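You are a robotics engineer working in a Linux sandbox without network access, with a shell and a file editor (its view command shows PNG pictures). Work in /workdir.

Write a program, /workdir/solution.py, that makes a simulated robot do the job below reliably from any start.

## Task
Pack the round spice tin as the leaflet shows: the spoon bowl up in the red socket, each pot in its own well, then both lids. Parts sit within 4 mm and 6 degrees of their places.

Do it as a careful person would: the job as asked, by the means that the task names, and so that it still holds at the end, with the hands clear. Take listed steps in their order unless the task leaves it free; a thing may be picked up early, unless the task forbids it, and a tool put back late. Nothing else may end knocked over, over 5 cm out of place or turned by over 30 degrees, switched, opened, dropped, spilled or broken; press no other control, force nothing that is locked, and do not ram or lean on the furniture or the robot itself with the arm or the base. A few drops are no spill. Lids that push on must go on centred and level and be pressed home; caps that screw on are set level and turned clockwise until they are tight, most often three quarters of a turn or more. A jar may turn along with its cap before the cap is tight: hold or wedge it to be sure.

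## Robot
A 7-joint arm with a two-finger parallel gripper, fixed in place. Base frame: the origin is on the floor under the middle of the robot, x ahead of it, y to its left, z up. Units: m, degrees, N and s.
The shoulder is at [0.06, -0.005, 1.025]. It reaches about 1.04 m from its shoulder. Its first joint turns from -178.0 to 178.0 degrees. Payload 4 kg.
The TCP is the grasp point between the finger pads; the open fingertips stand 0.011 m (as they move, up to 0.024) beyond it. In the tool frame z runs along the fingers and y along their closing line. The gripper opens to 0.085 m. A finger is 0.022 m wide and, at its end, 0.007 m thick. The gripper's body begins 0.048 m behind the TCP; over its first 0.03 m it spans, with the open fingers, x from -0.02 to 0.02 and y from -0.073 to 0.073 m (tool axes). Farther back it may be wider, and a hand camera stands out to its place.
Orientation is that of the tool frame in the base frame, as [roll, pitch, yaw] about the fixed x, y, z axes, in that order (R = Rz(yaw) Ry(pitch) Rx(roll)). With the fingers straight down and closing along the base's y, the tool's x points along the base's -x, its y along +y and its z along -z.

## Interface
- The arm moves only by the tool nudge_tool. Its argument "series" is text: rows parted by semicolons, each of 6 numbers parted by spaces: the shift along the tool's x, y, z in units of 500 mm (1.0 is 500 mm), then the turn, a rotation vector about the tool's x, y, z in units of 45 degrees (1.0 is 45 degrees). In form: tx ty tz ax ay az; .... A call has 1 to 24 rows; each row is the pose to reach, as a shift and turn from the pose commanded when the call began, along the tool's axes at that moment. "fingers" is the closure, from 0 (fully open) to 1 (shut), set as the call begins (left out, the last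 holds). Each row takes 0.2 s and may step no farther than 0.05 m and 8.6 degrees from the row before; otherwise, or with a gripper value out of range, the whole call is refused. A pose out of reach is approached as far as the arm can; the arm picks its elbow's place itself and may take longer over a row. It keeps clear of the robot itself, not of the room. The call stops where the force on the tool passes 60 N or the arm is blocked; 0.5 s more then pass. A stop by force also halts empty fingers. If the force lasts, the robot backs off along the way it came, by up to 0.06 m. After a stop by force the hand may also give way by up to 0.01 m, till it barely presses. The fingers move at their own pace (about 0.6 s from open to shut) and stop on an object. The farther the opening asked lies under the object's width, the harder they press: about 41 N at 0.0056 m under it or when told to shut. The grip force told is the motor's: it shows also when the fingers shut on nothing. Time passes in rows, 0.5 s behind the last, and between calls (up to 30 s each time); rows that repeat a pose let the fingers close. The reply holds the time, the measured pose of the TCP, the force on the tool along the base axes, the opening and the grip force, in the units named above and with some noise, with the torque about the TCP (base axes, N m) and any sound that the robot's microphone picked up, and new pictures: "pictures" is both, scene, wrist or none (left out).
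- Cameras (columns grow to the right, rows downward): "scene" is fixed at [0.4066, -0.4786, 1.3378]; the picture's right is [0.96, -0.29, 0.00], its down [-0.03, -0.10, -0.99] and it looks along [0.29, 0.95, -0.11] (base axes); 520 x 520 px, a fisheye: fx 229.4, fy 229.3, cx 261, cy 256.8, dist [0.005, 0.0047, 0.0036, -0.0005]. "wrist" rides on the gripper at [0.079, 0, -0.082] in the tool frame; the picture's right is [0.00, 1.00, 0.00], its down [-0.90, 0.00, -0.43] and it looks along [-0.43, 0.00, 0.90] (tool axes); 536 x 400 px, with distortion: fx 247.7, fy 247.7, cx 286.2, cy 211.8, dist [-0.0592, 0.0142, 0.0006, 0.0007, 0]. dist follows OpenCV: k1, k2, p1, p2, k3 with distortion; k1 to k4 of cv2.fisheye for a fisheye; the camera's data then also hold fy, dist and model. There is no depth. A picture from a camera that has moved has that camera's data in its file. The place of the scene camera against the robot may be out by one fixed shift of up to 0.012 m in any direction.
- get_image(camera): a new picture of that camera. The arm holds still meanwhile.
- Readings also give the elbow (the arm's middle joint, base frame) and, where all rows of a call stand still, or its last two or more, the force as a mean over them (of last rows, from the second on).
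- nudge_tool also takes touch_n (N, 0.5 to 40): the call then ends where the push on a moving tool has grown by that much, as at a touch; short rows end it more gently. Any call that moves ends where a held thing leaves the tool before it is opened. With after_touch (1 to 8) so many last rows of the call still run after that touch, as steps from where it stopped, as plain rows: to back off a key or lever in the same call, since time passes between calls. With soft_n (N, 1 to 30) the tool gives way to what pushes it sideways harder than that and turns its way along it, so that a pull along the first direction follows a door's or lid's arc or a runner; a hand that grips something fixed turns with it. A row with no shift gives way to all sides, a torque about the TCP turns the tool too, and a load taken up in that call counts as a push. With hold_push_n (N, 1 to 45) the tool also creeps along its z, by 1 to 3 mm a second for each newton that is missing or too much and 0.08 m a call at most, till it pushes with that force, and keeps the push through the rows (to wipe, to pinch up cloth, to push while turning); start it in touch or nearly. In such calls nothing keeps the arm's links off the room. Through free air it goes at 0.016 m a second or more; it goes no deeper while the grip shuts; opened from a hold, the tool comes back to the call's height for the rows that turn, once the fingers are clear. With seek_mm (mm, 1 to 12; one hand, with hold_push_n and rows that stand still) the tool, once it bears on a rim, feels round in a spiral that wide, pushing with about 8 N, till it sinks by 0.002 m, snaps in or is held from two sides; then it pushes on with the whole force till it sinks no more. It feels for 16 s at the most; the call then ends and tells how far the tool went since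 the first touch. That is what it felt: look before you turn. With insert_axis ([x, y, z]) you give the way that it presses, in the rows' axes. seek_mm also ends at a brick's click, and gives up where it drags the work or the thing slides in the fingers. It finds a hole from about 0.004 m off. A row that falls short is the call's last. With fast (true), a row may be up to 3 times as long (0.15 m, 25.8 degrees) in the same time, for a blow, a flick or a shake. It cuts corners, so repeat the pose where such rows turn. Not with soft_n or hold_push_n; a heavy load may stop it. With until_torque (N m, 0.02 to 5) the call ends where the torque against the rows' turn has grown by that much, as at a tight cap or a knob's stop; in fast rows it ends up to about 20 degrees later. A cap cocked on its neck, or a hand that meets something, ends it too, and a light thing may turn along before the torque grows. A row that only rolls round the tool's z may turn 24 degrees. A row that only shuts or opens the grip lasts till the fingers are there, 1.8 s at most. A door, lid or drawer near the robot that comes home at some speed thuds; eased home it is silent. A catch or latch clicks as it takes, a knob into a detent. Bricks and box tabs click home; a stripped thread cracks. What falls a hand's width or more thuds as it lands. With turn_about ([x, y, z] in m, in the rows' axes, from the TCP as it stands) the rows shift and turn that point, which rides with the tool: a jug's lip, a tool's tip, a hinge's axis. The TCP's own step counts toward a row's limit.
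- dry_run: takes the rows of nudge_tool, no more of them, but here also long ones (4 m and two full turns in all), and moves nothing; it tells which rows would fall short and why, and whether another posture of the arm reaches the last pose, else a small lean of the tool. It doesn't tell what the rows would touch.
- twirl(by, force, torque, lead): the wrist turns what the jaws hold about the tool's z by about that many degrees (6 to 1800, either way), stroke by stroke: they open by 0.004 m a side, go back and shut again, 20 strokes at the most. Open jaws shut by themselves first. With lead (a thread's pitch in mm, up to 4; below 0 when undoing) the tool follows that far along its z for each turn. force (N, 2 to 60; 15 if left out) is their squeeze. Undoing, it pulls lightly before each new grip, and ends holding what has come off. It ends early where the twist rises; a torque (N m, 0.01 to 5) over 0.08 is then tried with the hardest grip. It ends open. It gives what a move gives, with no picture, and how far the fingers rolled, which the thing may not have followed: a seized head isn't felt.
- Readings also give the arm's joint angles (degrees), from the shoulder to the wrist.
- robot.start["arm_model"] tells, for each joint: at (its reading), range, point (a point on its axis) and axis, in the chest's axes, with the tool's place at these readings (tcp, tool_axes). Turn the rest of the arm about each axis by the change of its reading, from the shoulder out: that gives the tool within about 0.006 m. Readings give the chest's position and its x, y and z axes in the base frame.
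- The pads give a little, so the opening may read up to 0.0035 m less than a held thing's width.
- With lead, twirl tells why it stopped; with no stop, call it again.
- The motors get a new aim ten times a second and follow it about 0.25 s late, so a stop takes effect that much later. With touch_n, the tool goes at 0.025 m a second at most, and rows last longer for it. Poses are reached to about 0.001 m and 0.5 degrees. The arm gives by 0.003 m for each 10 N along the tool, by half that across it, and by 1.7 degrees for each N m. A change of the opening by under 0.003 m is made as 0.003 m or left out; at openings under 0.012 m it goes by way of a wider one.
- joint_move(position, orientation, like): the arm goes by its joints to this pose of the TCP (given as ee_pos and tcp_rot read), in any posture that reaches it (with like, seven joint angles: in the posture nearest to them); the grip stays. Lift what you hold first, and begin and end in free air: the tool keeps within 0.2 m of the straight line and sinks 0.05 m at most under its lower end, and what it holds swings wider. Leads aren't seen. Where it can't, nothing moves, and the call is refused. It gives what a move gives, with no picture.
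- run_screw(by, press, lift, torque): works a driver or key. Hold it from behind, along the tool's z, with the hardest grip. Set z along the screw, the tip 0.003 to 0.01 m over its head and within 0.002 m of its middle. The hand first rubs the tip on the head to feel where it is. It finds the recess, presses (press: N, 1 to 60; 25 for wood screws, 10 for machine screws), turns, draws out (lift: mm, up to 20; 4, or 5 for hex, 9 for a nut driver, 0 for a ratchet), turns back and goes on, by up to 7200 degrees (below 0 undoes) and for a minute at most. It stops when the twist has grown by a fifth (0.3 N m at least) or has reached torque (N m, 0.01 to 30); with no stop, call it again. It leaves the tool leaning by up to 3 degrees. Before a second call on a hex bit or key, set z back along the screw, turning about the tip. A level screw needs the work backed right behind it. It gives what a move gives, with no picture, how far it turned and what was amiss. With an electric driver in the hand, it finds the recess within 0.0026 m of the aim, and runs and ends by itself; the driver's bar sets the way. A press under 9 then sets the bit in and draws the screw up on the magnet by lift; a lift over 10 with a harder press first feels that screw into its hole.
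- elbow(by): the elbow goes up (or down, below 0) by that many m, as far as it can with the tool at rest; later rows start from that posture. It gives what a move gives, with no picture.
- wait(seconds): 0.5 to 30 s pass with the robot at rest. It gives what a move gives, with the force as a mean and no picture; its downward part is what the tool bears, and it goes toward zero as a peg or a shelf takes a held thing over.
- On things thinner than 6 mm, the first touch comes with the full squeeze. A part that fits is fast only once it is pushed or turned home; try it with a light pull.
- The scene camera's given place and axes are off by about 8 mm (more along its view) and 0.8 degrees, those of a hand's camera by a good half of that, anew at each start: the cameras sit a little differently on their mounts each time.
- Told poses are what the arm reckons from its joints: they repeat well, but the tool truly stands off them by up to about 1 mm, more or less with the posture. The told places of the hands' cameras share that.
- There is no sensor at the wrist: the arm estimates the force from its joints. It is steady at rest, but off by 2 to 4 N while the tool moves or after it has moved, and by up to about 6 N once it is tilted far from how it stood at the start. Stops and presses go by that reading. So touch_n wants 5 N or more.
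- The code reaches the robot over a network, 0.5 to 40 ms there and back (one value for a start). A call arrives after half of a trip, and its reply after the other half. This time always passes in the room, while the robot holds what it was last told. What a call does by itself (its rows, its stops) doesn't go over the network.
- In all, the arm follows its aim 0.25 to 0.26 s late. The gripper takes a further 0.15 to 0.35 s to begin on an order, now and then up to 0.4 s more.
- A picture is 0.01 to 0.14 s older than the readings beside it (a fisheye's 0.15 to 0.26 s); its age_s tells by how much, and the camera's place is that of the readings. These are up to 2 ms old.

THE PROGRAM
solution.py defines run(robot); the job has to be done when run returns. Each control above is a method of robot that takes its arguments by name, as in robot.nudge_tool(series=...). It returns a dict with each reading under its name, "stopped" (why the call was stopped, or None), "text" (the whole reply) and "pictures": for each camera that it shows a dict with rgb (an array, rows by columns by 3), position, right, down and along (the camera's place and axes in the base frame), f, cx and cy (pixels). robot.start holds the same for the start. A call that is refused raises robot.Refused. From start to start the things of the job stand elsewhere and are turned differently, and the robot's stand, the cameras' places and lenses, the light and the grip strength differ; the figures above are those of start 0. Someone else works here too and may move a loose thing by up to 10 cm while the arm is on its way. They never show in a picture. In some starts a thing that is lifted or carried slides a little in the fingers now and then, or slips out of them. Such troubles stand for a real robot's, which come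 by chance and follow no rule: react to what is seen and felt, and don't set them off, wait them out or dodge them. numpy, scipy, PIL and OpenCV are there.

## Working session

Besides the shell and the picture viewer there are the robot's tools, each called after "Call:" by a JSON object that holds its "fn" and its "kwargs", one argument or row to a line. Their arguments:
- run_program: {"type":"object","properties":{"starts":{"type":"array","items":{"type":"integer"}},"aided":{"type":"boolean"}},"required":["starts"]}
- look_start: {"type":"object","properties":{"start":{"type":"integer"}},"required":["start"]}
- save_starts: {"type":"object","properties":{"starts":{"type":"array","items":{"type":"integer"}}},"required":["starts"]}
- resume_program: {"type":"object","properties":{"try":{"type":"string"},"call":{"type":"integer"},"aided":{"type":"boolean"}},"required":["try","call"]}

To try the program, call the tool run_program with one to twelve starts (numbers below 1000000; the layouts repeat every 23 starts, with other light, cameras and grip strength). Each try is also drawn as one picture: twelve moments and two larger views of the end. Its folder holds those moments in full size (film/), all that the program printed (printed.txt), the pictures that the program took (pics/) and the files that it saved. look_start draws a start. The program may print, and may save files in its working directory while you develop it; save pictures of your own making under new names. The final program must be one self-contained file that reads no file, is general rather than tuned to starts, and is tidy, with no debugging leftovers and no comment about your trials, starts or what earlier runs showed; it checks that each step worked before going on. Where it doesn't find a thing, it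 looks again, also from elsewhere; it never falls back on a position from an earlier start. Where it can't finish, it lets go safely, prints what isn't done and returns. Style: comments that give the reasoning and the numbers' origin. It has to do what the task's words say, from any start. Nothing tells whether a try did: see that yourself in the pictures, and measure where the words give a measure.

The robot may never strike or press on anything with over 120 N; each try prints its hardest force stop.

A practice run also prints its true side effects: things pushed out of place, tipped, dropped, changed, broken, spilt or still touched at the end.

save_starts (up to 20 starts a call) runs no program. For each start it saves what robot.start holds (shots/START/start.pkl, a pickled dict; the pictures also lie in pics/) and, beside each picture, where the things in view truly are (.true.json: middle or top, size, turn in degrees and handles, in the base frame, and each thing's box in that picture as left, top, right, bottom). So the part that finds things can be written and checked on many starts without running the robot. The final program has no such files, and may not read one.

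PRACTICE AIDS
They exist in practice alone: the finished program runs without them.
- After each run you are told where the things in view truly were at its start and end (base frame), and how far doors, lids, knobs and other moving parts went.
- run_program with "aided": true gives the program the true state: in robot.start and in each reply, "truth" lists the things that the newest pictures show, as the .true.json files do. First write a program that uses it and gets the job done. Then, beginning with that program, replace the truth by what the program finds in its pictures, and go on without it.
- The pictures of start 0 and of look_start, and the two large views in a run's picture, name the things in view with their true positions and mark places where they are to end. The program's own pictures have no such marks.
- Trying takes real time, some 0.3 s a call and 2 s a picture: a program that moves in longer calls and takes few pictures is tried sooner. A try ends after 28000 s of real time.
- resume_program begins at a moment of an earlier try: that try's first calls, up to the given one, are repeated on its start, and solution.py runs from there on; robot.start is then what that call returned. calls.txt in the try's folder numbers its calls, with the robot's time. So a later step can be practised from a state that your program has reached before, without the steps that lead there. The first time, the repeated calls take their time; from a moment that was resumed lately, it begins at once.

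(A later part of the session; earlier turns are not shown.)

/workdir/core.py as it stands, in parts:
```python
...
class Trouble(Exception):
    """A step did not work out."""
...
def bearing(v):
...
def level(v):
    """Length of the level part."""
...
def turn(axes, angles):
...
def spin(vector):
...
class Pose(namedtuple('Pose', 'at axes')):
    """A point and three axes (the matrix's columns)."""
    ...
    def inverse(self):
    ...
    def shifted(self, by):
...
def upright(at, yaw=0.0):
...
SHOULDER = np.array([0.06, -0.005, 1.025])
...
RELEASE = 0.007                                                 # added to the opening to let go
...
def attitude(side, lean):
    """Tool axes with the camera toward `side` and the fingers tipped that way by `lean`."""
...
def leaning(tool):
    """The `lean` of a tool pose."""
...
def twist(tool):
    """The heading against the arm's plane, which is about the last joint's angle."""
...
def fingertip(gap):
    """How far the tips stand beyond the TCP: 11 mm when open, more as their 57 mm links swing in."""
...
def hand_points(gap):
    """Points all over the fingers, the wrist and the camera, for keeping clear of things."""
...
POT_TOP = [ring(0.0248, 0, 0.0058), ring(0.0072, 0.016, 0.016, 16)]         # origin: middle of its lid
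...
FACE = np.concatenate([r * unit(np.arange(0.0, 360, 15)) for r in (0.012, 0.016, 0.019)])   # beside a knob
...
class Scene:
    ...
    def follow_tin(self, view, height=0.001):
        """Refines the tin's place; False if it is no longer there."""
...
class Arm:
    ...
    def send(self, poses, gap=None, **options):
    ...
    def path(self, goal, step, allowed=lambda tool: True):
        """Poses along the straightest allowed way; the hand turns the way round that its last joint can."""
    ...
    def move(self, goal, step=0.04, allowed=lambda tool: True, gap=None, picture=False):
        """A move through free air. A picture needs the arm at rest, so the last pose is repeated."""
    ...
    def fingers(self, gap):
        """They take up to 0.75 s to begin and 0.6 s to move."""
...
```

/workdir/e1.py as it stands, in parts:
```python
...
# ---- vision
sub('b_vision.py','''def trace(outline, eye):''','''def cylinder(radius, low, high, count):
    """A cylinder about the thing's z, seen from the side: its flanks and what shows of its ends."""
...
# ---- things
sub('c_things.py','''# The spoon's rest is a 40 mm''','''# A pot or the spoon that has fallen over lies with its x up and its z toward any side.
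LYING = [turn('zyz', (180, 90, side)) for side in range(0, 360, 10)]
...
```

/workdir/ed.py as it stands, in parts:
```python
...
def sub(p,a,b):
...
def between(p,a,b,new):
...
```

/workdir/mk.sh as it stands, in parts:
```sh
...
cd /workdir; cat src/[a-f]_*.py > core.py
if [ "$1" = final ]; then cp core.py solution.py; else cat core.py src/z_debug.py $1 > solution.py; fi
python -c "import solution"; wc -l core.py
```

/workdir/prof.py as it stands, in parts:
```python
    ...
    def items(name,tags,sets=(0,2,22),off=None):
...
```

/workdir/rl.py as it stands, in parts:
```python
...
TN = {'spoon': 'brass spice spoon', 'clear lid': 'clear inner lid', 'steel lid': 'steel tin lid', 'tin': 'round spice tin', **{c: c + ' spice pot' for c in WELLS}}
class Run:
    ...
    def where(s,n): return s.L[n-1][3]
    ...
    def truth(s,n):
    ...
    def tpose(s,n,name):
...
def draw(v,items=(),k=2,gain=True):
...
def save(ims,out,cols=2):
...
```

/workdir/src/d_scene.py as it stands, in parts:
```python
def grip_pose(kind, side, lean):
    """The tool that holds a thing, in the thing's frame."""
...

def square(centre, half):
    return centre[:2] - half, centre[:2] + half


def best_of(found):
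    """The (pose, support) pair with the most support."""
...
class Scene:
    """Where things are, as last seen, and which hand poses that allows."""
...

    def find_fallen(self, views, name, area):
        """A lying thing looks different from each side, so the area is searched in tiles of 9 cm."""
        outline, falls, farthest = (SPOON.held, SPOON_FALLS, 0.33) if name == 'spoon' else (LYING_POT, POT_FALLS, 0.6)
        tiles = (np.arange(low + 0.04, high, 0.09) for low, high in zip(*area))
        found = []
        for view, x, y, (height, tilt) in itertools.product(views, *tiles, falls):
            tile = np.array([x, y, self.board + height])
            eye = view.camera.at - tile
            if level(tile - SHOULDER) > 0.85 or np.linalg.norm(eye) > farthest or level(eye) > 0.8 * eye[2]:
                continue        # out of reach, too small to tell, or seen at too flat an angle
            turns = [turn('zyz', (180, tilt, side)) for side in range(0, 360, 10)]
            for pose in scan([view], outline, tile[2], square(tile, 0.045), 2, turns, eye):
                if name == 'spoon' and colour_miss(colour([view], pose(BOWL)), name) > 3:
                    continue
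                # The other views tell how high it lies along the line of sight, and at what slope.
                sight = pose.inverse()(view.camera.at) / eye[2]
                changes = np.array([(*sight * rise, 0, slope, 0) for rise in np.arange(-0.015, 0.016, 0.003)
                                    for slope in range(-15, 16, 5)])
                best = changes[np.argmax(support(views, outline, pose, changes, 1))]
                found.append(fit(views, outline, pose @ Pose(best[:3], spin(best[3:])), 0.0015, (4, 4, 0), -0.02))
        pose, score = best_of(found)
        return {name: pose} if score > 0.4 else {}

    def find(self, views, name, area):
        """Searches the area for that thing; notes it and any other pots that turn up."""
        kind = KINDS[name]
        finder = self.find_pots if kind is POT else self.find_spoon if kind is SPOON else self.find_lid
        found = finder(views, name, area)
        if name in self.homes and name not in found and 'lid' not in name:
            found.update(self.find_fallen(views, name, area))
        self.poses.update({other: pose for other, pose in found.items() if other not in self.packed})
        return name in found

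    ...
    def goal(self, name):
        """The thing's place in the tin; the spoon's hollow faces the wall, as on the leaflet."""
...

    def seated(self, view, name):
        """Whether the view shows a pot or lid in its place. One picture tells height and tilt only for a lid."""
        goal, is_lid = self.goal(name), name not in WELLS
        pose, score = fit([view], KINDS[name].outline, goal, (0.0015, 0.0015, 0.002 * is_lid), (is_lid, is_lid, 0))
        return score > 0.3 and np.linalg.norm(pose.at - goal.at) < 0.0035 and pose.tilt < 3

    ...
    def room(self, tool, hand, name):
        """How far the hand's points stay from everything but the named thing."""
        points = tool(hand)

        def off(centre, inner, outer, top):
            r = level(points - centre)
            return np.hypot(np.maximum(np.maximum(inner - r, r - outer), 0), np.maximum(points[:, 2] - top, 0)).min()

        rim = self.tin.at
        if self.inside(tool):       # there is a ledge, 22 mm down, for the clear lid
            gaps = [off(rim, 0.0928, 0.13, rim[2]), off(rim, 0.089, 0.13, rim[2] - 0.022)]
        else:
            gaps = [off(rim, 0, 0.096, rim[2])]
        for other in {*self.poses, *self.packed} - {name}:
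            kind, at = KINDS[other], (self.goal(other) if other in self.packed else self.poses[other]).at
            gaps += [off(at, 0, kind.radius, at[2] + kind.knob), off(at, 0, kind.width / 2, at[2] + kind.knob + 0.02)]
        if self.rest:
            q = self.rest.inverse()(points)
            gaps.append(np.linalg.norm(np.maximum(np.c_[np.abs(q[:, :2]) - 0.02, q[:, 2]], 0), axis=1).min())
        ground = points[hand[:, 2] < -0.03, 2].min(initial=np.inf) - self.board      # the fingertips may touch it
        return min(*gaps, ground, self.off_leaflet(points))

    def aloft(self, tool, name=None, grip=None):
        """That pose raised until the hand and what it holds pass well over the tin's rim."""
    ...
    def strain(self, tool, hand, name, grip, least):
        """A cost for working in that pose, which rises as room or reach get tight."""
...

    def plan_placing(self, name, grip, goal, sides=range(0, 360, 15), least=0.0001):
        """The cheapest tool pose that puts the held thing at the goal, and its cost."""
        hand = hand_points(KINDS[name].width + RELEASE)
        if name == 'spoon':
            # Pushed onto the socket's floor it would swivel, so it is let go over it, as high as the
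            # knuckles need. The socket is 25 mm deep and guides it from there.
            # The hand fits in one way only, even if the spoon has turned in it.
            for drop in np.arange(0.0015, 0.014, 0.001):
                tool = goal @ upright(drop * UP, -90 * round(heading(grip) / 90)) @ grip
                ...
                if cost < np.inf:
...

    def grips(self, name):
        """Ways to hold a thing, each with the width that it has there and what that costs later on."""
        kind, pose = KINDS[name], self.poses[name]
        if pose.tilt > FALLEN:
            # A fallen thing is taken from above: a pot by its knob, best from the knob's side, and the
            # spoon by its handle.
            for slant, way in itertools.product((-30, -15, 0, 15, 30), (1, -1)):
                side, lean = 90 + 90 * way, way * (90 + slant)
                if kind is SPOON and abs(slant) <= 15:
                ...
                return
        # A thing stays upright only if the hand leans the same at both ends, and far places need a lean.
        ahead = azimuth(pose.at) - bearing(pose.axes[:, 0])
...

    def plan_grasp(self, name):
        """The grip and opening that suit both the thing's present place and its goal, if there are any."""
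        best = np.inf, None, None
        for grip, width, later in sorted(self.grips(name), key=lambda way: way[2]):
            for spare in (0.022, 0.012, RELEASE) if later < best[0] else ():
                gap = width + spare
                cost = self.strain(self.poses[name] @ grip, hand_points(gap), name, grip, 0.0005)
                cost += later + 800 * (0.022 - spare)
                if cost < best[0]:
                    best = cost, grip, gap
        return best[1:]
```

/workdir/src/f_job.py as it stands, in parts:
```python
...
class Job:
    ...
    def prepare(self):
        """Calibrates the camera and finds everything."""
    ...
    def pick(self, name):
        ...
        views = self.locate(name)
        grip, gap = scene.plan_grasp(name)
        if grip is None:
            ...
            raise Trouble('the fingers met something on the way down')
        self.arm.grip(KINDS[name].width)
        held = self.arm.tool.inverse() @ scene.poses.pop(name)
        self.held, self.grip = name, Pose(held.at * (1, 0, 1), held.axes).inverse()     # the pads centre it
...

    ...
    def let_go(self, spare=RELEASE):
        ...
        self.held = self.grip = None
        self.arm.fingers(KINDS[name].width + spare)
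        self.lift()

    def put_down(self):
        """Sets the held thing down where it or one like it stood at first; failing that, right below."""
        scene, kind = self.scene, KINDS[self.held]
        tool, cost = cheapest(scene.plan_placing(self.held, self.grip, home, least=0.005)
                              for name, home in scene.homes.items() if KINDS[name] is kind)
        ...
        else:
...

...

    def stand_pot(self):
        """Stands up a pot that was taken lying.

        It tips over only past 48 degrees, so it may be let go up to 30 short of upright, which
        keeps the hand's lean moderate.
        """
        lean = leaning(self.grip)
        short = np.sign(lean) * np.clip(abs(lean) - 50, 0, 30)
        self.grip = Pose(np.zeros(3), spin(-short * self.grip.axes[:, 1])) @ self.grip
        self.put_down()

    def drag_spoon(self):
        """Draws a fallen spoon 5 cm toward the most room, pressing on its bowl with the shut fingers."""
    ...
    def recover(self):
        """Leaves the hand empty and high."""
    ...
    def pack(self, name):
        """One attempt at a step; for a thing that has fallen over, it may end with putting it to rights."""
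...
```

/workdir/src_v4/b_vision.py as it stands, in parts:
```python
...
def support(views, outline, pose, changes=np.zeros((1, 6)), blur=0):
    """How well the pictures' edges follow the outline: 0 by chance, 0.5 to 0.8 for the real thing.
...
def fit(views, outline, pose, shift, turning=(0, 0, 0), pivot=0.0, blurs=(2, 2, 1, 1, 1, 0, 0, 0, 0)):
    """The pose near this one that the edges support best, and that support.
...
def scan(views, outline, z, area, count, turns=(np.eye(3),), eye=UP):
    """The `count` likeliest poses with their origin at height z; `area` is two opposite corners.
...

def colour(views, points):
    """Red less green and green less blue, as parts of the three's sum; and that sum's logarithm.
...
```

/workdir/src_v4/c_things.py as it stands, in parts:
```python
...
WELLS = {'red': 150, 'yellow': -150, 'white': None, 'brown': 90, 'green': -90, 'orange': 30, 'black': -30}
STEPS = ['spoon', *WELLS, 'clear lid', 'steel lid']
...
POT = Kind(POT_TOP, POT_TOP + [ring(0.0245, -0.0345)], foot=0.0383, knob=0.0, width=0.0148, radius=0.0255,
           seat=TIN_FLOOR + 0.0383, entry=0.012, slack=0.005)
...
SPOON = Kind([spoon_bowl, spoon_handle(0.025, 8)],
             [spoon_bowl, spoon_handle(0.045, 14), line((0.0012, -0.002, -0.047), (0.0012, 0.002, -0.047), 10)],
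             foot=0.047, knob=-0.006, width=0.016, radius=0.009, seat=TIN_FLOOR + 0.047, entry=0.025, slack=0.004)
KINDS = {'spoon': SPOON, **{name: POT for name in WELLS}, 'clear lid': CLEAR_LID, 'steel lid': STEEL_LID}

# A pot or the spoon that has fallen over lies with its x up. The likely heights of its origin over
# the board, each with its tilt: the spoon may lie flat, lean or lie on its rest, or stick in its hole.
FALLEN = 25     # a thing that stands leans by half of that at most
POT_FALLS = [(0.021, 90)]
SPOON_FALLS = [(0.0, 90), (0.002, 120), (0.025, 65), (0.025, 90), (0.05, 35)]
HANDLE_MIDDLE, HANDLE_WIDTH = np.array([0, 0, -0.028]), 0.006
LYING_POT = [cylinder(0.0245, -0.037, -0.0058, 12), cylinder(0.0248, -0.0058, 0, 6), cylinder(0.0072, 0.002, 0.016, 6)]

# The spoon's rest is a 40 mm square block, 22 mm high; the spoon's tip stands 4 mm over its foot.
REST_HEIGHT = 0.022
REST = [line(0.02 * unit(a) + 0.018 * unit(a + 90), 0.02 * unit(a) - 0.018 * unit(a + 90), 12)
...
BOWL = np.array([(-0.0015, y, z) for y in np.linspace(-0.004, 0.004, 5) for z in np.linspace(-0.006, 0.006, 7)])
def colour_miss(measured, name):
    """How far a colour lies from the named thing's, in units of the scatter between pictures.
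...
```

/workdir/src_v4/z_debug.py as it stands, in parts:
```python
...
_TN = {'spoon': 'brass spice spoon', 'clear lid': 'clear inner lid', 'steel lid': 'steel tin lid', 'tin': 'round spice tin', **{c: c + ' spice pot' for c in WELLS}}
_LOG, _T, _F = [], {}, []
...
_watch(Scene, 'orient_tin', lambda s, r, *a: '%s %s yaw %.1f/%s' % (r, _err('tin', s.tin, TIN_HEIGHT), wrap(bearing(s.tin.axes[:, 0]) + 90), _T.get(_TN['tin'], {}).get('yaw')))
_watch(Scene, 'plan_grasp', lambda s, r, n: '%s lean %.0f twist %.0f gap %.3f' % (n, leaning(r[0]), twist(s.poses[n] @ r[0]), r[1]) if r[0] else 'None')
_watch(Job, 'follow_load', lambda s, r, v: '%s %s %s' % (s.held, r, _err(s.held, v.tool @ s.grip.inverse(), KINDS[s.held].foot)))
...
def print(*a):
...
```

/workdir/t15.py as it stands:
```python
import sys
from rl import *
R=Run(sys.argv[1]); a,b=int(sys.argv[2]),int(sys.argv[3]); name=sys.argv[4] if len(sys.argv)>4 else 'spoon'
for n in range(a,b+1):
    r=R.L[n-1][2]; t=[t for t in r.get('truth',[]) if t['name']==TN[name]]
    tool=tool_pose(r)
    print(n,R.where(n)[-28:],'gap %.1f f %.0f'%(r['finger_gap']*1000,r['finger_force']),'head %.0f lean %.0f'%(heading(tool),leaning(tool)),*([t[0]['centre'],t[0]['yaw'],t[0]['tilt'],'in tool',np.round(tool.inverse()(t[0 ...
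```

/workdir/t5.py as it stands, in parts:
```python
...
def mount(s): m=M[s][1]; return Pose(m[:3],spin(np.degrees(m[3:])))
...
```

View /workdir/v/a.png

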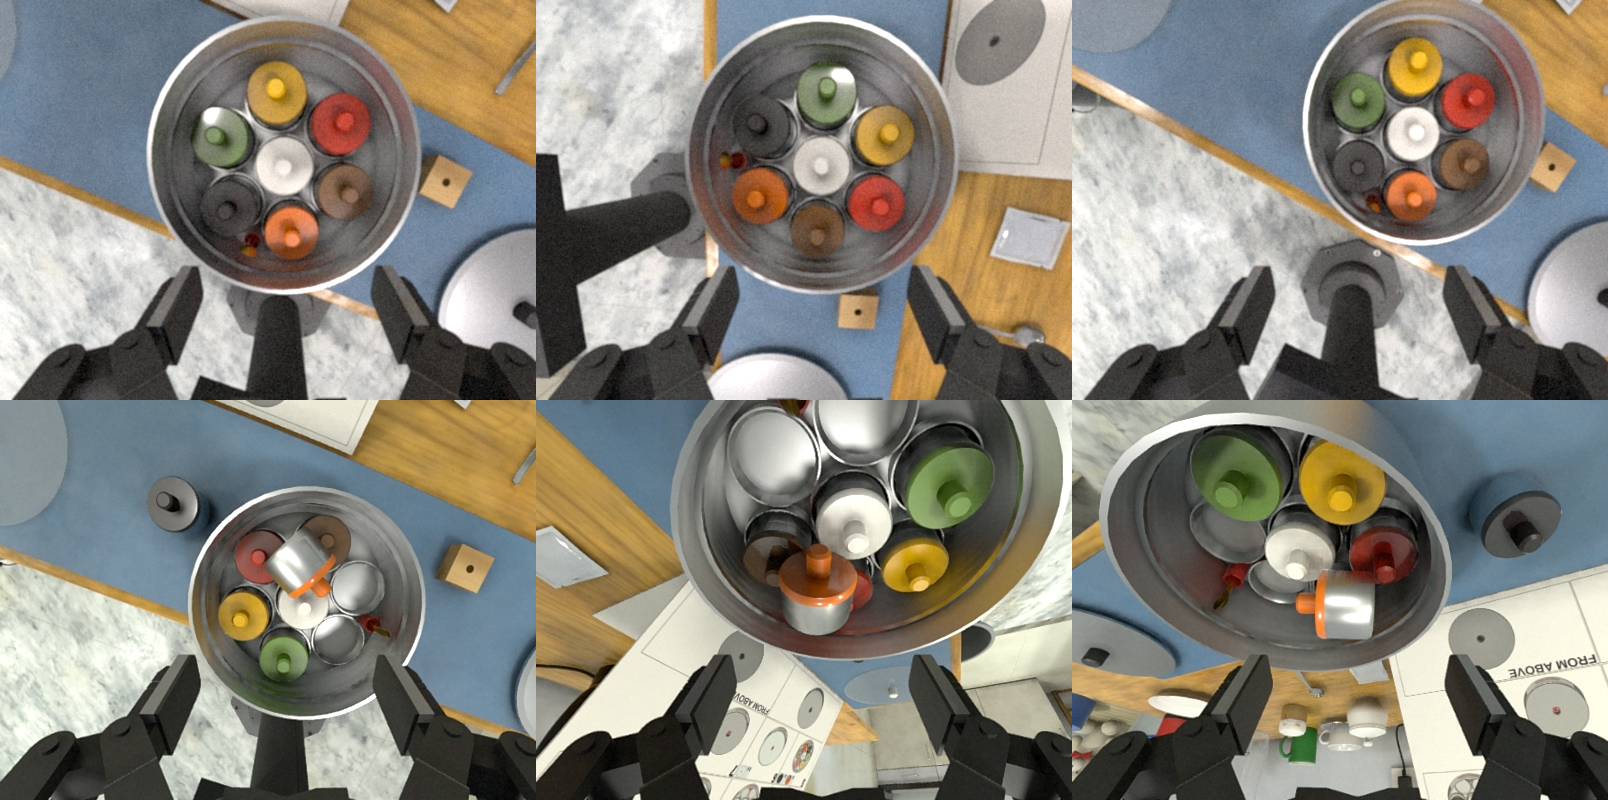

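```bash
cd /workdir && cat t28.py; python t28.py 2>&1 | cut -c1-200 | tail -40; ls runs | wc -l; python t15.py 026_start30 60 63 yellow; python t15.py 026_start35 105 110 green; python t15.py 026_start28 142 146 'clear lid'; python t15.py 026_start31 162 166 'steel lid'
```

```text
import sys
from rl import *
for nm,R in runs('01[3-9]','02'):
    L=R.L
    for n in range(2,len(L)):
        k,kw,r,w=L[n]; p=L[n-1][2]
        if 'finger_gap' not in r or 'finger_gap' not in p: continue
        if p['finger_force']>10 and p['finger_gap']>0.002 and 'fingers' not in kw and (r['finger_gap']<0.002 or 'left the' in (r['stopped'] or '')):
            T0={t['name']:t for t in p.get('truth',[])}; T1=R.truth(n+3)
            c=[(np.linalg.norm(np.array(t['centre'])-p['ee_pos']),k) for k,t in T0.items() if k in TN.values() and 'spice tin' not in k]
            if not c: continue
            name=min(c)[1]
            print(nm,n+1,w[-30:],name[:12],'dz %.0f dxy %.0f'%(1000*(r['ee_pos'][2]-p['ee_pos'][2]),1000*level(np.subtract(r['ee_pos'],p['ee_pos']))),(r['stopped'] or '')[:30],'| moved %.0f tilt %s'%(1000*level(np.subtract(T1[name]['centre'],T0[name]['centre'])),T1[name]['tilt']), r.get('sound',''))
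014_start4 51 pick>lift>move yellow spice dz 68 dxy 1 stopped in row 4: the held thi | moved 3 tilt 0 
014_start6 155 pick>lift>move steel tin li dz 66 dxy 0 stopped in row 4: the held thi | moved 0 tilt 0 
015_start13 50 pick>lift>move brass spice  dz 105 dxy 0 stopped in row 7: the held thi | moved 26 tilt 108 
017_start17 19 _until>pick>lift>move brass spice  dz 74 dxy 1 stopped in row 5: the held thi | moved 1 tilt 3 
017_start2 33 lift>move brass spice  dz 70 dxy 1 stopped in row 5: the held thi | moved 0 tilt 2 
018_start2 35 move brass spice  dz 1 dxy 73 stopped in row 11: the held th | moved 45 tilt 90 
020_start13 126 pick>lift>move black spice  dz 100 dxy 0 stopped in row 6: the held thi | moved 3 tilt 0 
020_start19 132 pick>lift>move black spice  dz 102 dxy 1 stopped in row 6: the held thi | moved 0 tilt 0 
020_start2 71 pick>lift>move white spice  dz 99 dxy 0 stopped in row 6: the held thi | moved 3 tilt 0 
020_start2 127 pick>lift>move orange spice dz 108 dxy 1 stopped in row 7: the held thi | moved 1 tilt 0 
020_start21 37 pick>lift>move red spice po dz 106 dxy 1 stopped in row 6: the held thi | moved 4 tilt 0 
021_start13 102 _until>swing_spoon>move brass spice  dz -28 dxy 96 stopped in row 10: the held th | moved 121 tilt 106 
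021_start4 142 lift>move brass spice  dz 64 dxy 0 stopped in row 4: the held thi | moved 4 tilt 8 
022_start13 111 _until>swing_spoon>move brass spice  dz 1 dxy 4 stopped in row 3: the held thi | moved 44 tilt 80 
023_start4 125 _until>swing_spoon>move brass spice  dz -1 dxy 3 stopped in row 3: the held thi | moved 42 tilt 90 
026_start26 119 place>line_up>move orange spice dz 0 dxy 195 stopped in row 9: the held thi | moved 213 tilt 91 
026_start28 144 pick>lift>move clear inner  dz 71 dxy 1 stopped in row 5: the held thi | moved 2 tilt 0 
026_start30 62 pick>lift>move yellow spice dz 64 dxy 1 stopped in row 4: the held thi | moved 3 tilt 0 
026_start31 164 pick>lift>move steel tin li dz 68 dxy 1 stopped in row 4: the held thi | moved 1 tilt 0 
026_start35 108 pick>lift>move green spice  dz 96 dxy 0 stopped in row 6: the held thi | moved 4 tilt 0 
96
60 pick>feel gap 37.0 f 0 head -7 lean 0 [0.568, -0.063, 0.816] -139.0 0 in tool [-0.9 -0.1 36.5]
61 pick>grip>fingers gap 14.9 f 32 head -7 lean 0 [0.568, -0.063, 0.817] -139.0 0 in tool [-0.8 -0.1 35.1]
62 pick>lift>move gap 0.0 f 26 head -7 lean 0 [0.57, -0.061, 0.816] -142.0 0 in tool [ 1.5 -2.  99.9]
63 recover>fingers gap 22.8 f 0 head -7 lean 0 [0.57, -0.061, 0.816] -142.0 0 in tool [  1.6  -2.  100. ]
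105 pick>move gap 36.7 f 0 head 24 lean -0 [0.569, 0.221, 0.816] 49.0 0 in tool [ 0.7  1.1 60.5]
106 pick>feel gap 36.7 f 0 head 24 lean 0 [0.569, 0.221, 0.816] 49.0 0 in tool [ 0.1 -0.2 36. ]
107 pick>grip>fingers gap 14.7 f 24 head 24 lean 0 [0.569, 0.221, 0.817] 49.0 0 in tool [ 0.1 -0.3 35.1]
108 pick>lift>move gap 0.0 f 20 head 24 lean 0 [0.567, 0.225, 0.816] 52.0 0 in tool [ -0.4  -4.1 132.4]
109 recover>fingers gap 22.7 f 0 head 24 lean 0 [0.567, 0.225, 0.816] 52.0 0 in tool [ -0.1  -4.1 132.2]
110 pick>locate>look_down>move gap 85.1 f 0 head 24 lean 14 [0.567, 0.225, 0.816] 52.0 0 in tool [ 18.8  -4.5 160.9]
142 pick>feel gap 38.4 f 0 head 42 lean 15 [0.618, 0.504, 0.798] -90.0 0 in tool [-1.7 -0.  22.4]
143 pick>grip>fingers gap 16.0 f 22 head 42 lean 15 [0.618, 0.504, 0.799] -90.0 0 in tool [-1.3  0.4 21.8]
144 pick>lift>move gap 0.0 f 18 head 42 lean 15 [0.617, 0.502, 0.798] -90.0 0 in tool [-21.1   0.6  90.6]
145 recover>fingers gap 22.7 f 0 head 42 lean 15 [0.617, 0.502, 0.798] -90.0 0 in tool [-21.1   0.5  90.4]
146 recover>lift>move gap 22.7 f 0 head 42 lean 15 [0.617, 0.502, 0.798] -90.0 0 in tool [-29.3   0.3 121.8]
162 pick>feel gap 46.4 f 0 head -16 lean 25 [0.645, -0.176, 0.807] -2.0 0 in tool [-7.9 -0.5 26.2]
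163 pick>grip>fingers gap 23.6 f 41 head -16 lean 25 [0.645, -0.176, 0.807] -2.0 0 in tool [-7.8 -0.8 26.1]
164 pick>lift>move gap 0.0 f 33 head -16 lean 25 [0.645, -0.177, 0.807] -4.0 0 in tool [-36.6   0.6  88.1]
165 recover>fingers gap 22.8 f 0 head -16 lean 25 [0.645, -0.177, 0.807] -4.0 0 in tool [-36.1   0.9  88.4]
166 recover>lift>move gap 22.8 f 0 head -16 lean 25 [0.645, -0.177, 0.807] -4.0 0 in tool [-45.6   0.6 107.3]
```

```bash
cd /workdir && cat > /tmp/e.py <<'E'
from ed import *
between('c_things.py', "# A pot or the spoon that has fallen over", "LYING_POT =", '''# A pot or the spoon that has fallen over lies with its x up. The likely heights of its origin over
# the board, each with its tilt: a pot may lie on its side, on its knob, or anyhow on the wells and pots
# in the tin; the spoon may lie flat, lean or lie on its rest, or stick in its hole.
FALLEN = 25     # a thing that stands leans by half of that at most
POT_FALLS = [(0.021, 90), (0.012, 138)]
TIN_FALLS = [*itertools.product((0.04, 0.068), (25, 55, 90, 120)), (0.09, 25)]
SPOON_FALLS = [(0.0, 90), (0.002, 120), (0.025, 65), (0.025, 90), (0.05, 35)]
HANDLE_MIDDLE, HANDLE_WIDTH = np.array([0, 0, -0.028]), 0.006
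BODY_MIDDLE, BODY_WIDTH = np.array([0, 0, -0.019]), 0.0496
''')
between('d_scene.py', "    def find_fallen(", "    def find(self", '''    def find_fallen(self, views, name, area):
        """A lying thing looks different from each side, so the area is searched in tiles of 9 cm."""
        outline, farthest = (SPOON.held, 0.33) if name == 'spoon' else (LYING_POT, 0.6)
        guesses = []
        for view, x, y in itertools.product(views, *(np.arange(low + 0.04, high, 0.09) for low, high in zip(*area))):
            over_tin = level((x, y) - self.tin.at[:2]) < 0.12
            for height, tilt in SPOON_FALLS if name == 'spoon' else POT_FALLS + TIN_FALLS * int(over_tin):
                tile = np.array([x, y, self.board + height])
                eye = view.camera.at - tile
                if level(tile - SHOULDER) > 0.85 or np.linalg.norm(eye) > farthest or level(eye) > 0.8 * eye[2]:
                    continue        # out of reach, too small to tell, or seen at too flat an angle
                turns = [turn('zyz', (180, tilt, side)) for side in range(0, 360, 10)]
                guesses += [along_sight(views, outline, pose, view.camera.at)
                            for pose in scan([view], outline, tile[2], square(tile, 0.045), 2, turns, eye)
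                            if self.plausible(view, name, pose)]
        guesses.sort(key=lambda pair: -pair[1])
        pose, score = best_of(fit(views, outline, pose, 0.0015, (4, 4, 0), -0.02) for pose, _ in guesses[:20])
        return {name: pose} if score > 0.4 else {}

    def plausible(self, view, name, pose):
        """A fallen spoon has to be of brass; a fallen pot must not be one of the standing ones."""
        if name == 'spoon':
            return colour_miss(colour([view], pose(BOWL)), name) < 3
        return all(np.linalg.norm(pose(BODY_MIDDLE) - place(BODY_MIDDLE)) > 0.025
                   for other, place in self.others(name).items() if other in WELLS)

''')
sub('b_vision.py', '''def colour(views, points):''', '''def along_sight(views, outline, pose, eye):
    """For a pose seen from that eye: the height and slope that all views support best, and that support."""
    sight = pose.inverse()(eye) / (eye - pose.at)[2]
    changes = np.array([(*sight * rise, 0, slope, 0) for rise in np.arange(-0.015, 0.016, 0.003)
                        for slope in range(-15, 16, 5)])
    scores = support(views, outline, pose, changes, 1)
    best = changes[np.argmax(scores)]
    return pose @ Pose(best[:3], spin(best[3:])), scores.max()


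def colour(views, points):''')
sub('d_scene.py', '''    def seated(self''', '''    def others(self, name):
        """The poses of the other parts."""
        poses = {**self.poses, **{other: self.goal(other) for other in self.packed}}
        return {other: pose for other, pose in poses.items() if other != name}

    def seated(self''')
sub('d_scene.py', '''        for other in {*self.poses, *self.packed} - {name}:
            kind, at = KINDS[other], (self.goal(other) if other in self.packed else self.poses[other]).at
''', '''        for other, (at, _) in self.others(name).items():
            kind = KINDS[other]
''')
sub('d_scene.py', '''sides=range(0, 360, 15), least=0.0001):''', '''sides=range(0, 360, 15), least=0.0001, gap=0.0):''')
sub('d_scene.py', '''hand = hand_points(KINDS[name].width + RELEASE)''', '''hand = hand_points(max(KINDS[name].width, gap) + RELEASE)''')
between('d_scene.py', "    def grips(self", "        # A thing stays upright only", '''    def grips(self, name):
        """Ways to hold a thing, each with the width that it has there and what that costs later on."""
        kind, pose = KINDS[name], self.poses[name]
        if pose.tilt > FALLEN:
            yield from fallen_grips(kind, pose.tilt)
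            if kind is POT or pose.at[2] < self.board + 0.016:      # the fingers would ride over a bowl on the ground
                return
''')
sub('d_scene.py', '''def square(centre''', '''XX''') if 0 else None
sub('c_things.py', '''def square(centre''', '''def fallen_grips(kind, tilt):
    """Ways to take a fallen thing from above, each with the width that it has there and a cost.

    The spoon is taken by its handle. A pot is taken by its knob, unless that points down, or by its
    body; it is the easier to stand up the more the hand comes from the knob's side.
    """
    for slant, way in itertools.product(range(-45, 31, 15), (1, -1)):
        side, lean = 90 + 90 * way, way * ((90 if kind is SPOON else tilt) + slant)
        axes, cost = attitude(side, lean), abs(slant) / 3 + max(abs(lean) - 70, 0) - 15 * way
        if kind is SPOON and abs(slant) <= 15:
            yield Pose(HANDLE_MIDDLE - (fingertip(HANDLE_WIDTH) - 0.004) * axes[:, 2], axes), HANDLE_WIDTH, 500 + abs(slant)
        if kind is POT:
            yield Pose(BODY_MIDDLE - (fingertip(BODY_WIDTH) - 0.01) * axes[:, 2], axes), BODY_WIDTH, cost
        if kind is POT and tilt < 100 and abs(lean) < 100:
            yield grip_pose(kind, side, lean), kind.width, cost + 5


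def square(centre''')
between('d_scene.py', "    def plan_grasp(", None, '''    def plan_grasp(self, name):
        """The grip, width and opening that suit both the thing's present place and its goal, if there are any."""
        best = np.inf, None, None, None
        for grip, width, later in sorted(self.grips(name), key=lambda way: way[2]):
            for spare in (0.022, 0.012, RELEASE) if later < best[0] else ():
                cost = self.strain(self.poses[name] @ grip, hand_points(width + spare), name, grip, 0.0005)
                cost += later + 800 * (0.022 - spare)
                if cost < best[0]:
                    best = cost, grip, width, width + spare
        return best[1:]
''')
sub('f_job.py', "grip, gap = scene.plan_grasp(name)", "grip, width, gap = scene.plan_grasp(name)")
sub('f_job.py', "self.arm.grip(KINDS[name].width)\n        held", "self.arm.grip(width)\n        held")
sub('f_job.py', "self.arm.fingers(KINDS[name].width + spare)", "self.arm.fingers(max(self.arm.gap, KINDS[name].width) + spare)")
sub('f_job.py', "self.grip, home, least=0.005)", "self.grip, home, least=0.005, gap=self.arm.gap)")
between('f_job.py', "    def stand_pot(", "    def drag_spoon", '''    def stand_pot(self):
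        """Stands up a pot that was taken lying.

        It tips over only past 48 degrees, so it may be let go up to 30 short of upright, which keeps the
        hand's lean moderate. If even that would take more than 65, it is laid on its side for a new grip.
        """
        lean = leaning(self.grip)
        short = np.clip(abs(lean) - 40, 0, 30) if abs(lean) < 95 else 90
        self.grip = Pose(np.zeros(3), spin(-np.sign(lean) * short * self.grip.axes[:, 1])) @ self.grip
        self.put_down()

''')
sub('z_debug.py', "twist(s.poses[n] @ r[0]), r[1])", "twist(s.poses[n] @ r[0]), r[2])")
E
PYTHONPATH=. python /tmp/e.py && cat > x_pot.py <<'E'
_dropped = {}
_lu = Job.line_up
def _line_up(s, name):
    if name in WELLS and name not in _dropped:
        rng = np.random.default_rng(int(s.mount.at[0] * 1e7) % 100000 + len(_dropped))
        tool, cost = s.scene.plan_placing(name, s.grip, s.scene.goal(name))
        p = s.arm.path(s.aloft(tool), 0.01, s.allowed)
        k = int(rng.uniform(0.05, 0.95) * len(p))
        s.arm.move(p[k], allowed=s.allowed)
        way = tool.at - s.arm.tool.at; way[2] = 0; way /= level(way)
        s.arm.holding = False
        s.arm.send([s.arm.tool.shifted(d * way) for d in (0.048, 0.09, 0.12)], 0.018)
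        s.arm.fingers(0)
        t = _T[_TN[name]]; _dropped[name] = 1
        print('fell', name, 'r %.0f z %.0f tilt %d' % (1000 * level(t['centre'] - s.scene.tin.at), 1000 * (t['centre'][2] - 0.789), t['tilt']))
        raise Trouble('drop')
    return _lu(s, name)
Job.line_up = _line_up
def _run(robot):
    job = Job(robot); job.prepare()
    for name in STEPS[:8]:
        for k in range(6):
            try:
                job.pack(name)
                if name in job.scene.packed: break
                t = _T[_TN[name]]; print('set', name, t['tilt'])
            except (Trouble, robot.Refused) as e:
                if str(e) != 'drop': print(name, e)
                try: job.recover()
                except Trouble as e: print('recover', e); job.recover()
        else:
            print('FAILED', name); return
    print('ALL')
E
./mk.sh && cat > t34.py <<'E'
import sys,time
from rl import *
R=Run('026_start26'); sc=Scene(); sc.tin=R.tpose(121,'tin'); sc.packed=['spoon','red','yellow','white','brown','green']; sc.homes['orange']=1
vs=[R.view(n) for n in (121,122,124)]
t=time.time(); r=sc.find_fallen(vs,'orange',square(R.L[118][2]['ee_pos']*np.ones(3),0.13)); print(time.time()-t)
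p=r['orange']; print(p((0,0,-0.011)),p.tilt,support(vs,LYING_POT,p),[support([v],LYING_POT,p) for v in vs])
sc.poses['orange']=p; sc.leaflet=upright((0.77,0.39,0.78)); g,w,gap=sc.plan_grasp('orange'); print(leaning(g),w,gap,leaning(p@g))
E
python t34.py
```

```text
1380 core.py
17.590378761291504Traceback (most recent call last):
  File "/workdir/t34.py", line 6, in <module>
    p=r['orange']; print(p((0,0,-0.011)),p.tilt,support(vs,LYING_POT,p),[support([v],LYING_POT,p) for v in vs])
      ~^^^^^^^^^^
KeyError: 'orange'
```

```bash
cd /workdir && cat > t35.py <<'E'
"""seated statistics: support and colour for packed pots and for empty wells"""
import sys
from rl import *
from multiprocessing import Pool
def one(nm):
    R=Run(nm); out=[]
    for n in R.pics:
        if not R.where(n).startswith('check>locate_tin'): continue
        v=R.view(n); sc=Scene(); sc.tin=R.tpose(n,'tin'); sc.follow_tin(v)
        for name in WELLS:
            g=sc.goal(name)
            if TN[name] not in R.truth(n): continue
            there=level(R.tpose(n,name).at-g.at)<0.004
            p,s=fit([v],POT_TOP,g,(0.0015,0.0015,0))
            out.append((name,there,s,1000*level(p.at-g.at),colour_miss(colour([v],p(FACE)),name),support([v],POT_TOP[1:],p)[0],colour([v],p(FACE))[2]))
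    return out
if __name__=='__main__':
    names=[d.split('/')[-1] for d in sorted(glob.glob('runs/02[06]_*'))]
    res=sum(Pool(8).map(one,names),[])
    for name in WELLS:
        for there in (True,False):
            a=np.array([r[2:] for r in res if r[0]==name and r[1]==there])
            if len(a): print('%-7s'%name,int(there),len(a),'support',np.percentile(a[:,0],(0,5,95,100)),'off',a[:,1].max().round(1),'colour',np.percentile(a[:,2],(0,5,95,100)),'knob',np.percentile(a[:,3],(0,5,95,100)))
E
nproc; OMP_NUM_THREADS=1 python t35.py
```

```text
2
red     1 130 support [0.37 0.5  0.62 0.63] off 2.8 colour [0.8  0.98 1.71 3.63] knob [0.31 0.34 0.5  0.56]
yellow  1 112 support [0.53 0.54 0.67 0.71] off 2.5 colour [0.57 0.73 1.78 2.2 ] knob [0.29 0.35 0.51 0.53]
yellow  0 18 support [0.35 0.37 0.41 0.42] off 4.8 colour [ 9.47  9.54 10.24 10.28] knob [-0.11 -0.07  0.07  0.1 ]
white   1 94 support [0.55 0.59 0.75 0.77] off 2.1 colour [0.33 0.62 1.25 1.42] knob [0.19 0.24 0.49 0.57]
white   0 36 support [0.38 0.38 0.46 0.47] off 2.3 colour [1.   1.25 2.37 2.51] knob [-0.02 -0.01  0.03  0.03]
brown   1 76 support [0.31 0.36 0.48 0.49] off 3.2 colour [0.81 0.86 2.59 2.96] knob [0.19 0.32 0.5  0.54]
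brown   0 54 support [0.29 0.31 0.44 0.5 ] off 5.7 colour [4.49 4.61 5.42 5.55] knob [0.   0.04 0.13 0.14]
green   1 58 support [0.32 0.36 0.59 0.6 ] off 5.8 colour [0.58 1.01 2.51 2.76] knob [0.28 0.36 0.61 0.63]
green   0 72 support [0.33 0.38 0.47 0.49] off 4.7 colour [5.92 6.33 7.29 7.52] knob [0.02 0.03 0.1  0.12]
orange  1 39 support [0.57 0.58 0.66 0.69] off 1.7 colour [1.03 1.37 2.73 3.54] knob [0.26 0.28 0.53 0.54]
orange  0 91 support [0.28 0.3  0.41 0.45] off 5.5 colour [10.15 10.39 11.38 11.61] knob [-0.07 -0.03  0.12  0.14]
black   1 20 support [0.28 0.29 0.46 0.46] off 1.8 colour [0.71 0.72 1.63 1.7 ] knob [0.26 0.29 0.51 0.52]
black   0 110 support [0.32 0.33 0.42 0.48] off 5.2 colour [1.12 1.31 2.51 2.83] knob [-0.01  0.01  0.09  0.11]
```

```bash
cd /workdir && sed -i 's/p,s=fit(\[v\],POT_TOP,g/p,s=fit([v],POT_TOP+2*POT_TOP[1:],g/; s/Pool(8)/Pool(2)/' t35.py && OMP_NUM_THREADS=1 python t35.py; cat > t34.py <<'E'
import sys,time
from rl import *
import core
R=Run('026_start26'); sc=Scene(); sc.tin=R.tpose(121,'tin'); sc.packed=['spoon','red','yellow','white','brown','green']; sc.homes['orange']=1
vs=[R.view(n) for n in (121,122,124)]
F=[]; f0=core.fit
def f(*a,**k):
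    r=f0(*a,**k); F.append(r); return r
core.fit=f
r=sc.find_fallen(vs,'orange',square(R.L[118][2]['ee_pos']*np.ones(3),0.13))
F.sort(key=lambda p:-p[1])
for p,s in F[:6]: print(p((0,0,-0.011))*1000,round(p.tilt),round(s,2),np.round([support([v],LYING_POT,p)[0] for v in vs],2))
save([draw(v,[(LYING_POT,F[0][0])],k=2)[100:700,200:900] for v in vs],'v/a.png',3)
E
python t34.py
```

```text
red     1 130 support [0.43 0.49 0.59 0.6 ] off 3.6 colour [0.88 0.97 1.73 3.66] knob [0.41 0.43 0.56 0.58]
yellow  1 112 support [0.49 0.51 0.61 0.66] off 2.9 colour [0.63 0.7  1.68 2.15] knob [0.4  0.42 0.54 0.56]
yellow  0 18 support [0.22 0.23 0.3  0.3 ] off 4.8 colour [ 9.61  9.68 10.12 10.21] knob [-0.1  -0.05  0.08  0.11]
white   1 94 support [0.47 0.48 0.65 0.7 ] off 2.3 colour [0.44 0.59 1.26 1.44] knob [0.21 0.26 0.52 0.6 ]
white   0 36 support [0.26 0.26 0.31 0.33] off 2.3 colour [1.06 1.27 2.37 2.51] knob [-0.02 -0.01  0.03  0.04]
brown   1 76 support [0.31 0.37 0.48 0.5 ] off 3.7 colour [0.65 0.82 2.62 2.96] knob [0.32 0.39 0.54 0.62]
brown   0 54 support [0.22 0.24 0.32 0.33] off 5.6 colour [4.41 4.63 5.47 5.63] knob [0.01 0.05 0.13 0.14]
green   1 58 support [0.37 0.38 0.54 0.55] off 2.2 colour [0.97 1.04 2.51 2.66] knob [0.39 0.41 0.62 0.66]
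green   0 72 support [0.25 0.27 0.34 0.35] off 4.7 colour [5.84 6.25 7.26 7.49] knob [0.02 0.03 0.11 0.12]
orange  1 39 support [0.52 0.54 0.62 0.63] off 2.1 colour [0.91 1.29 2.68 2.82] knob [0.41 0.46 0.55 0.56]
orange  0 91 support [0.15 0.2  0.3  0.32] off 5.5 colour [10.06 10.44 11.43 11.54] knob [-0.07  0.    0.13  0.19]
black   1 20 support [0.29 0.32 0.45 0.46] off 1.9 colour [0.74 0.78 1.63 1.7 ] knob [0.32 0.33 0.51 0.52]
black   0 110 support [0.21 0.23 0.3  0.34] off 4.9 colour [1.02 1.29 2.55 2.79] knob [-0.01  0.01  0.1   0.11]
[466.55  78.59 842.91] 37 0.29 [0.33 0.   0.18]
[529.35  60.78 852.79] 71 0.27 [0.61 0.   0.17]
[529.95  61.99 852.96] 73 0.27 [0.57 0.   0.18]
[467.86 108.72 864.6 ] 23 0.25 [0.18 0.   0.48]
[617.74 326.69 813.01] 123 0.24 [0.35 0.23 0.13]
[491.55  69.57 857.55] 36 0.22 [0.35 0.   0.01]
```

View /workdir/v/a.png

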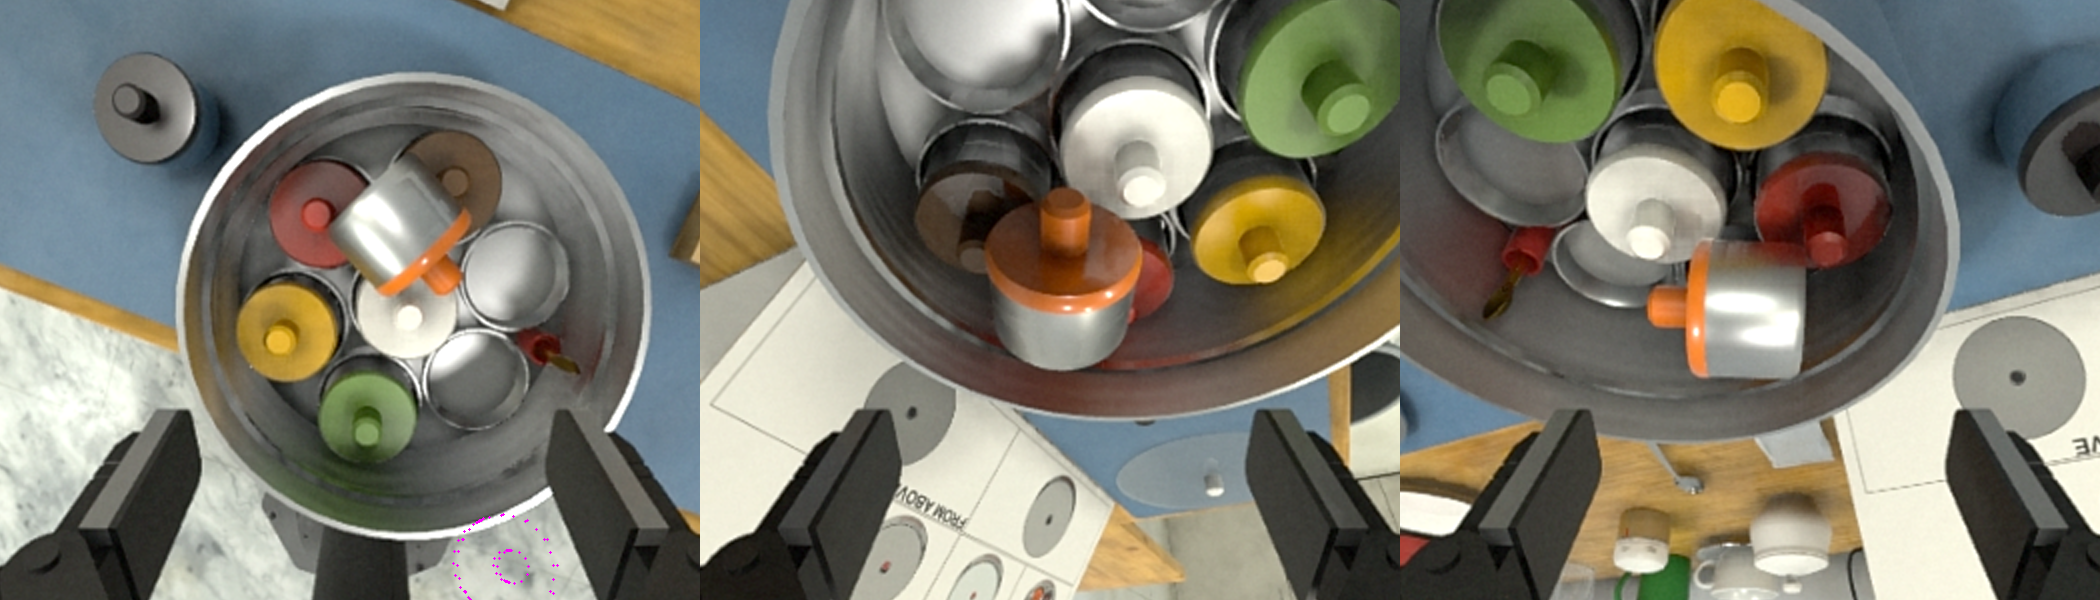

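```bash
cd /workdir && cat > t34.py <<'E'
import sys,time
from rl import *
R=Run('026_start26')
vs=[R.view(n) for n in (121,122,124)]
c=np.array([0.605,0.188,0.855])
best=[]
for s in range(0,360,10):
    A=turn('zyz',(180,90,s)); p=Pose(c+A@np.array([0,0,0.011]),A)
    best.append((p,support(vs,LYING_POT,p,blur=2)[0]))
p=best_of(best)[0]; p,s=fit(vs,LYING_POT,p,0.0015,(4,4,0),-0.02)
print(p.at,p.tilt,bearing(p.axes[:,2]),s,np.round([support([v],LYING_POT,p)[0] for v in vs],2),[np.round([support([v],[o],p)[0] for v in vs],2) for o in LYING_POT])
for v in vs:
    tile=np.r_[p.at[:2]+(0.01,0.02),0.789+0.068]; eye=v.camera.at-tile
    turns=[turn('zyz',(180,90,side)) for side in range(0,360,10)]
    print(level(eye)/eye[2],[(np.round(1000*(q.at-p.at)),round(bearing(q.axes[:,2])),round(along_sight(vs,LYING_POT,q,v.camera.at)[1],2)) for q in scan([v],LYING_POT,tile[2],square(tile,0.045),4,turns,eye)])
save([draw(v,[(LYING_POT,p)],k=3)[300:900,450:1100] for v in vs],'v/a.png',3)
E
python t34.py
```

```text
[0.6  0.18 0.86] 89.06952172191274 -117.31515972547065 0.369631490238143 [0.31 0.38 0.42] [array([0.31, 0.38, 0.53]), array([0.32, 0.35, 0.33]), array([0.29, 0.41, 0.34])]
0.032927445248482685 [(array([-28.,  32.,   2.]), -20, np.float64(0.1)), (array([-2., -2.,  2.]), -110, np.float64(0.14)), (array([-13.,  25.,   2.]), 150, np.float64(0.09)), (array([-26.,  50.,   2.]), 0, np.float64(0.08))]
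1.0902253858015805 [(array([-0.,  1.,  2.]), -110, np.float64(0.19)), (array([16., 32.,  2.]), 60, np.float64(0.14)), (array([54.,  4.,  2.]), -100, np.float64(0.08)), (array([-30., -23.,   2.]), 90, np.float64(0.06))]
1.1932062764656366 [(array([45., 52.,  2.]), -20, np.float64(0.08)), (array([16., 62.,  2.]), 160, np.float64(0.11)), (array([-8., 65.,  2.]), 170, np.float64(0.1)), (array([-5., -2.,  2.]), -120, np.float64(0.14))]
```

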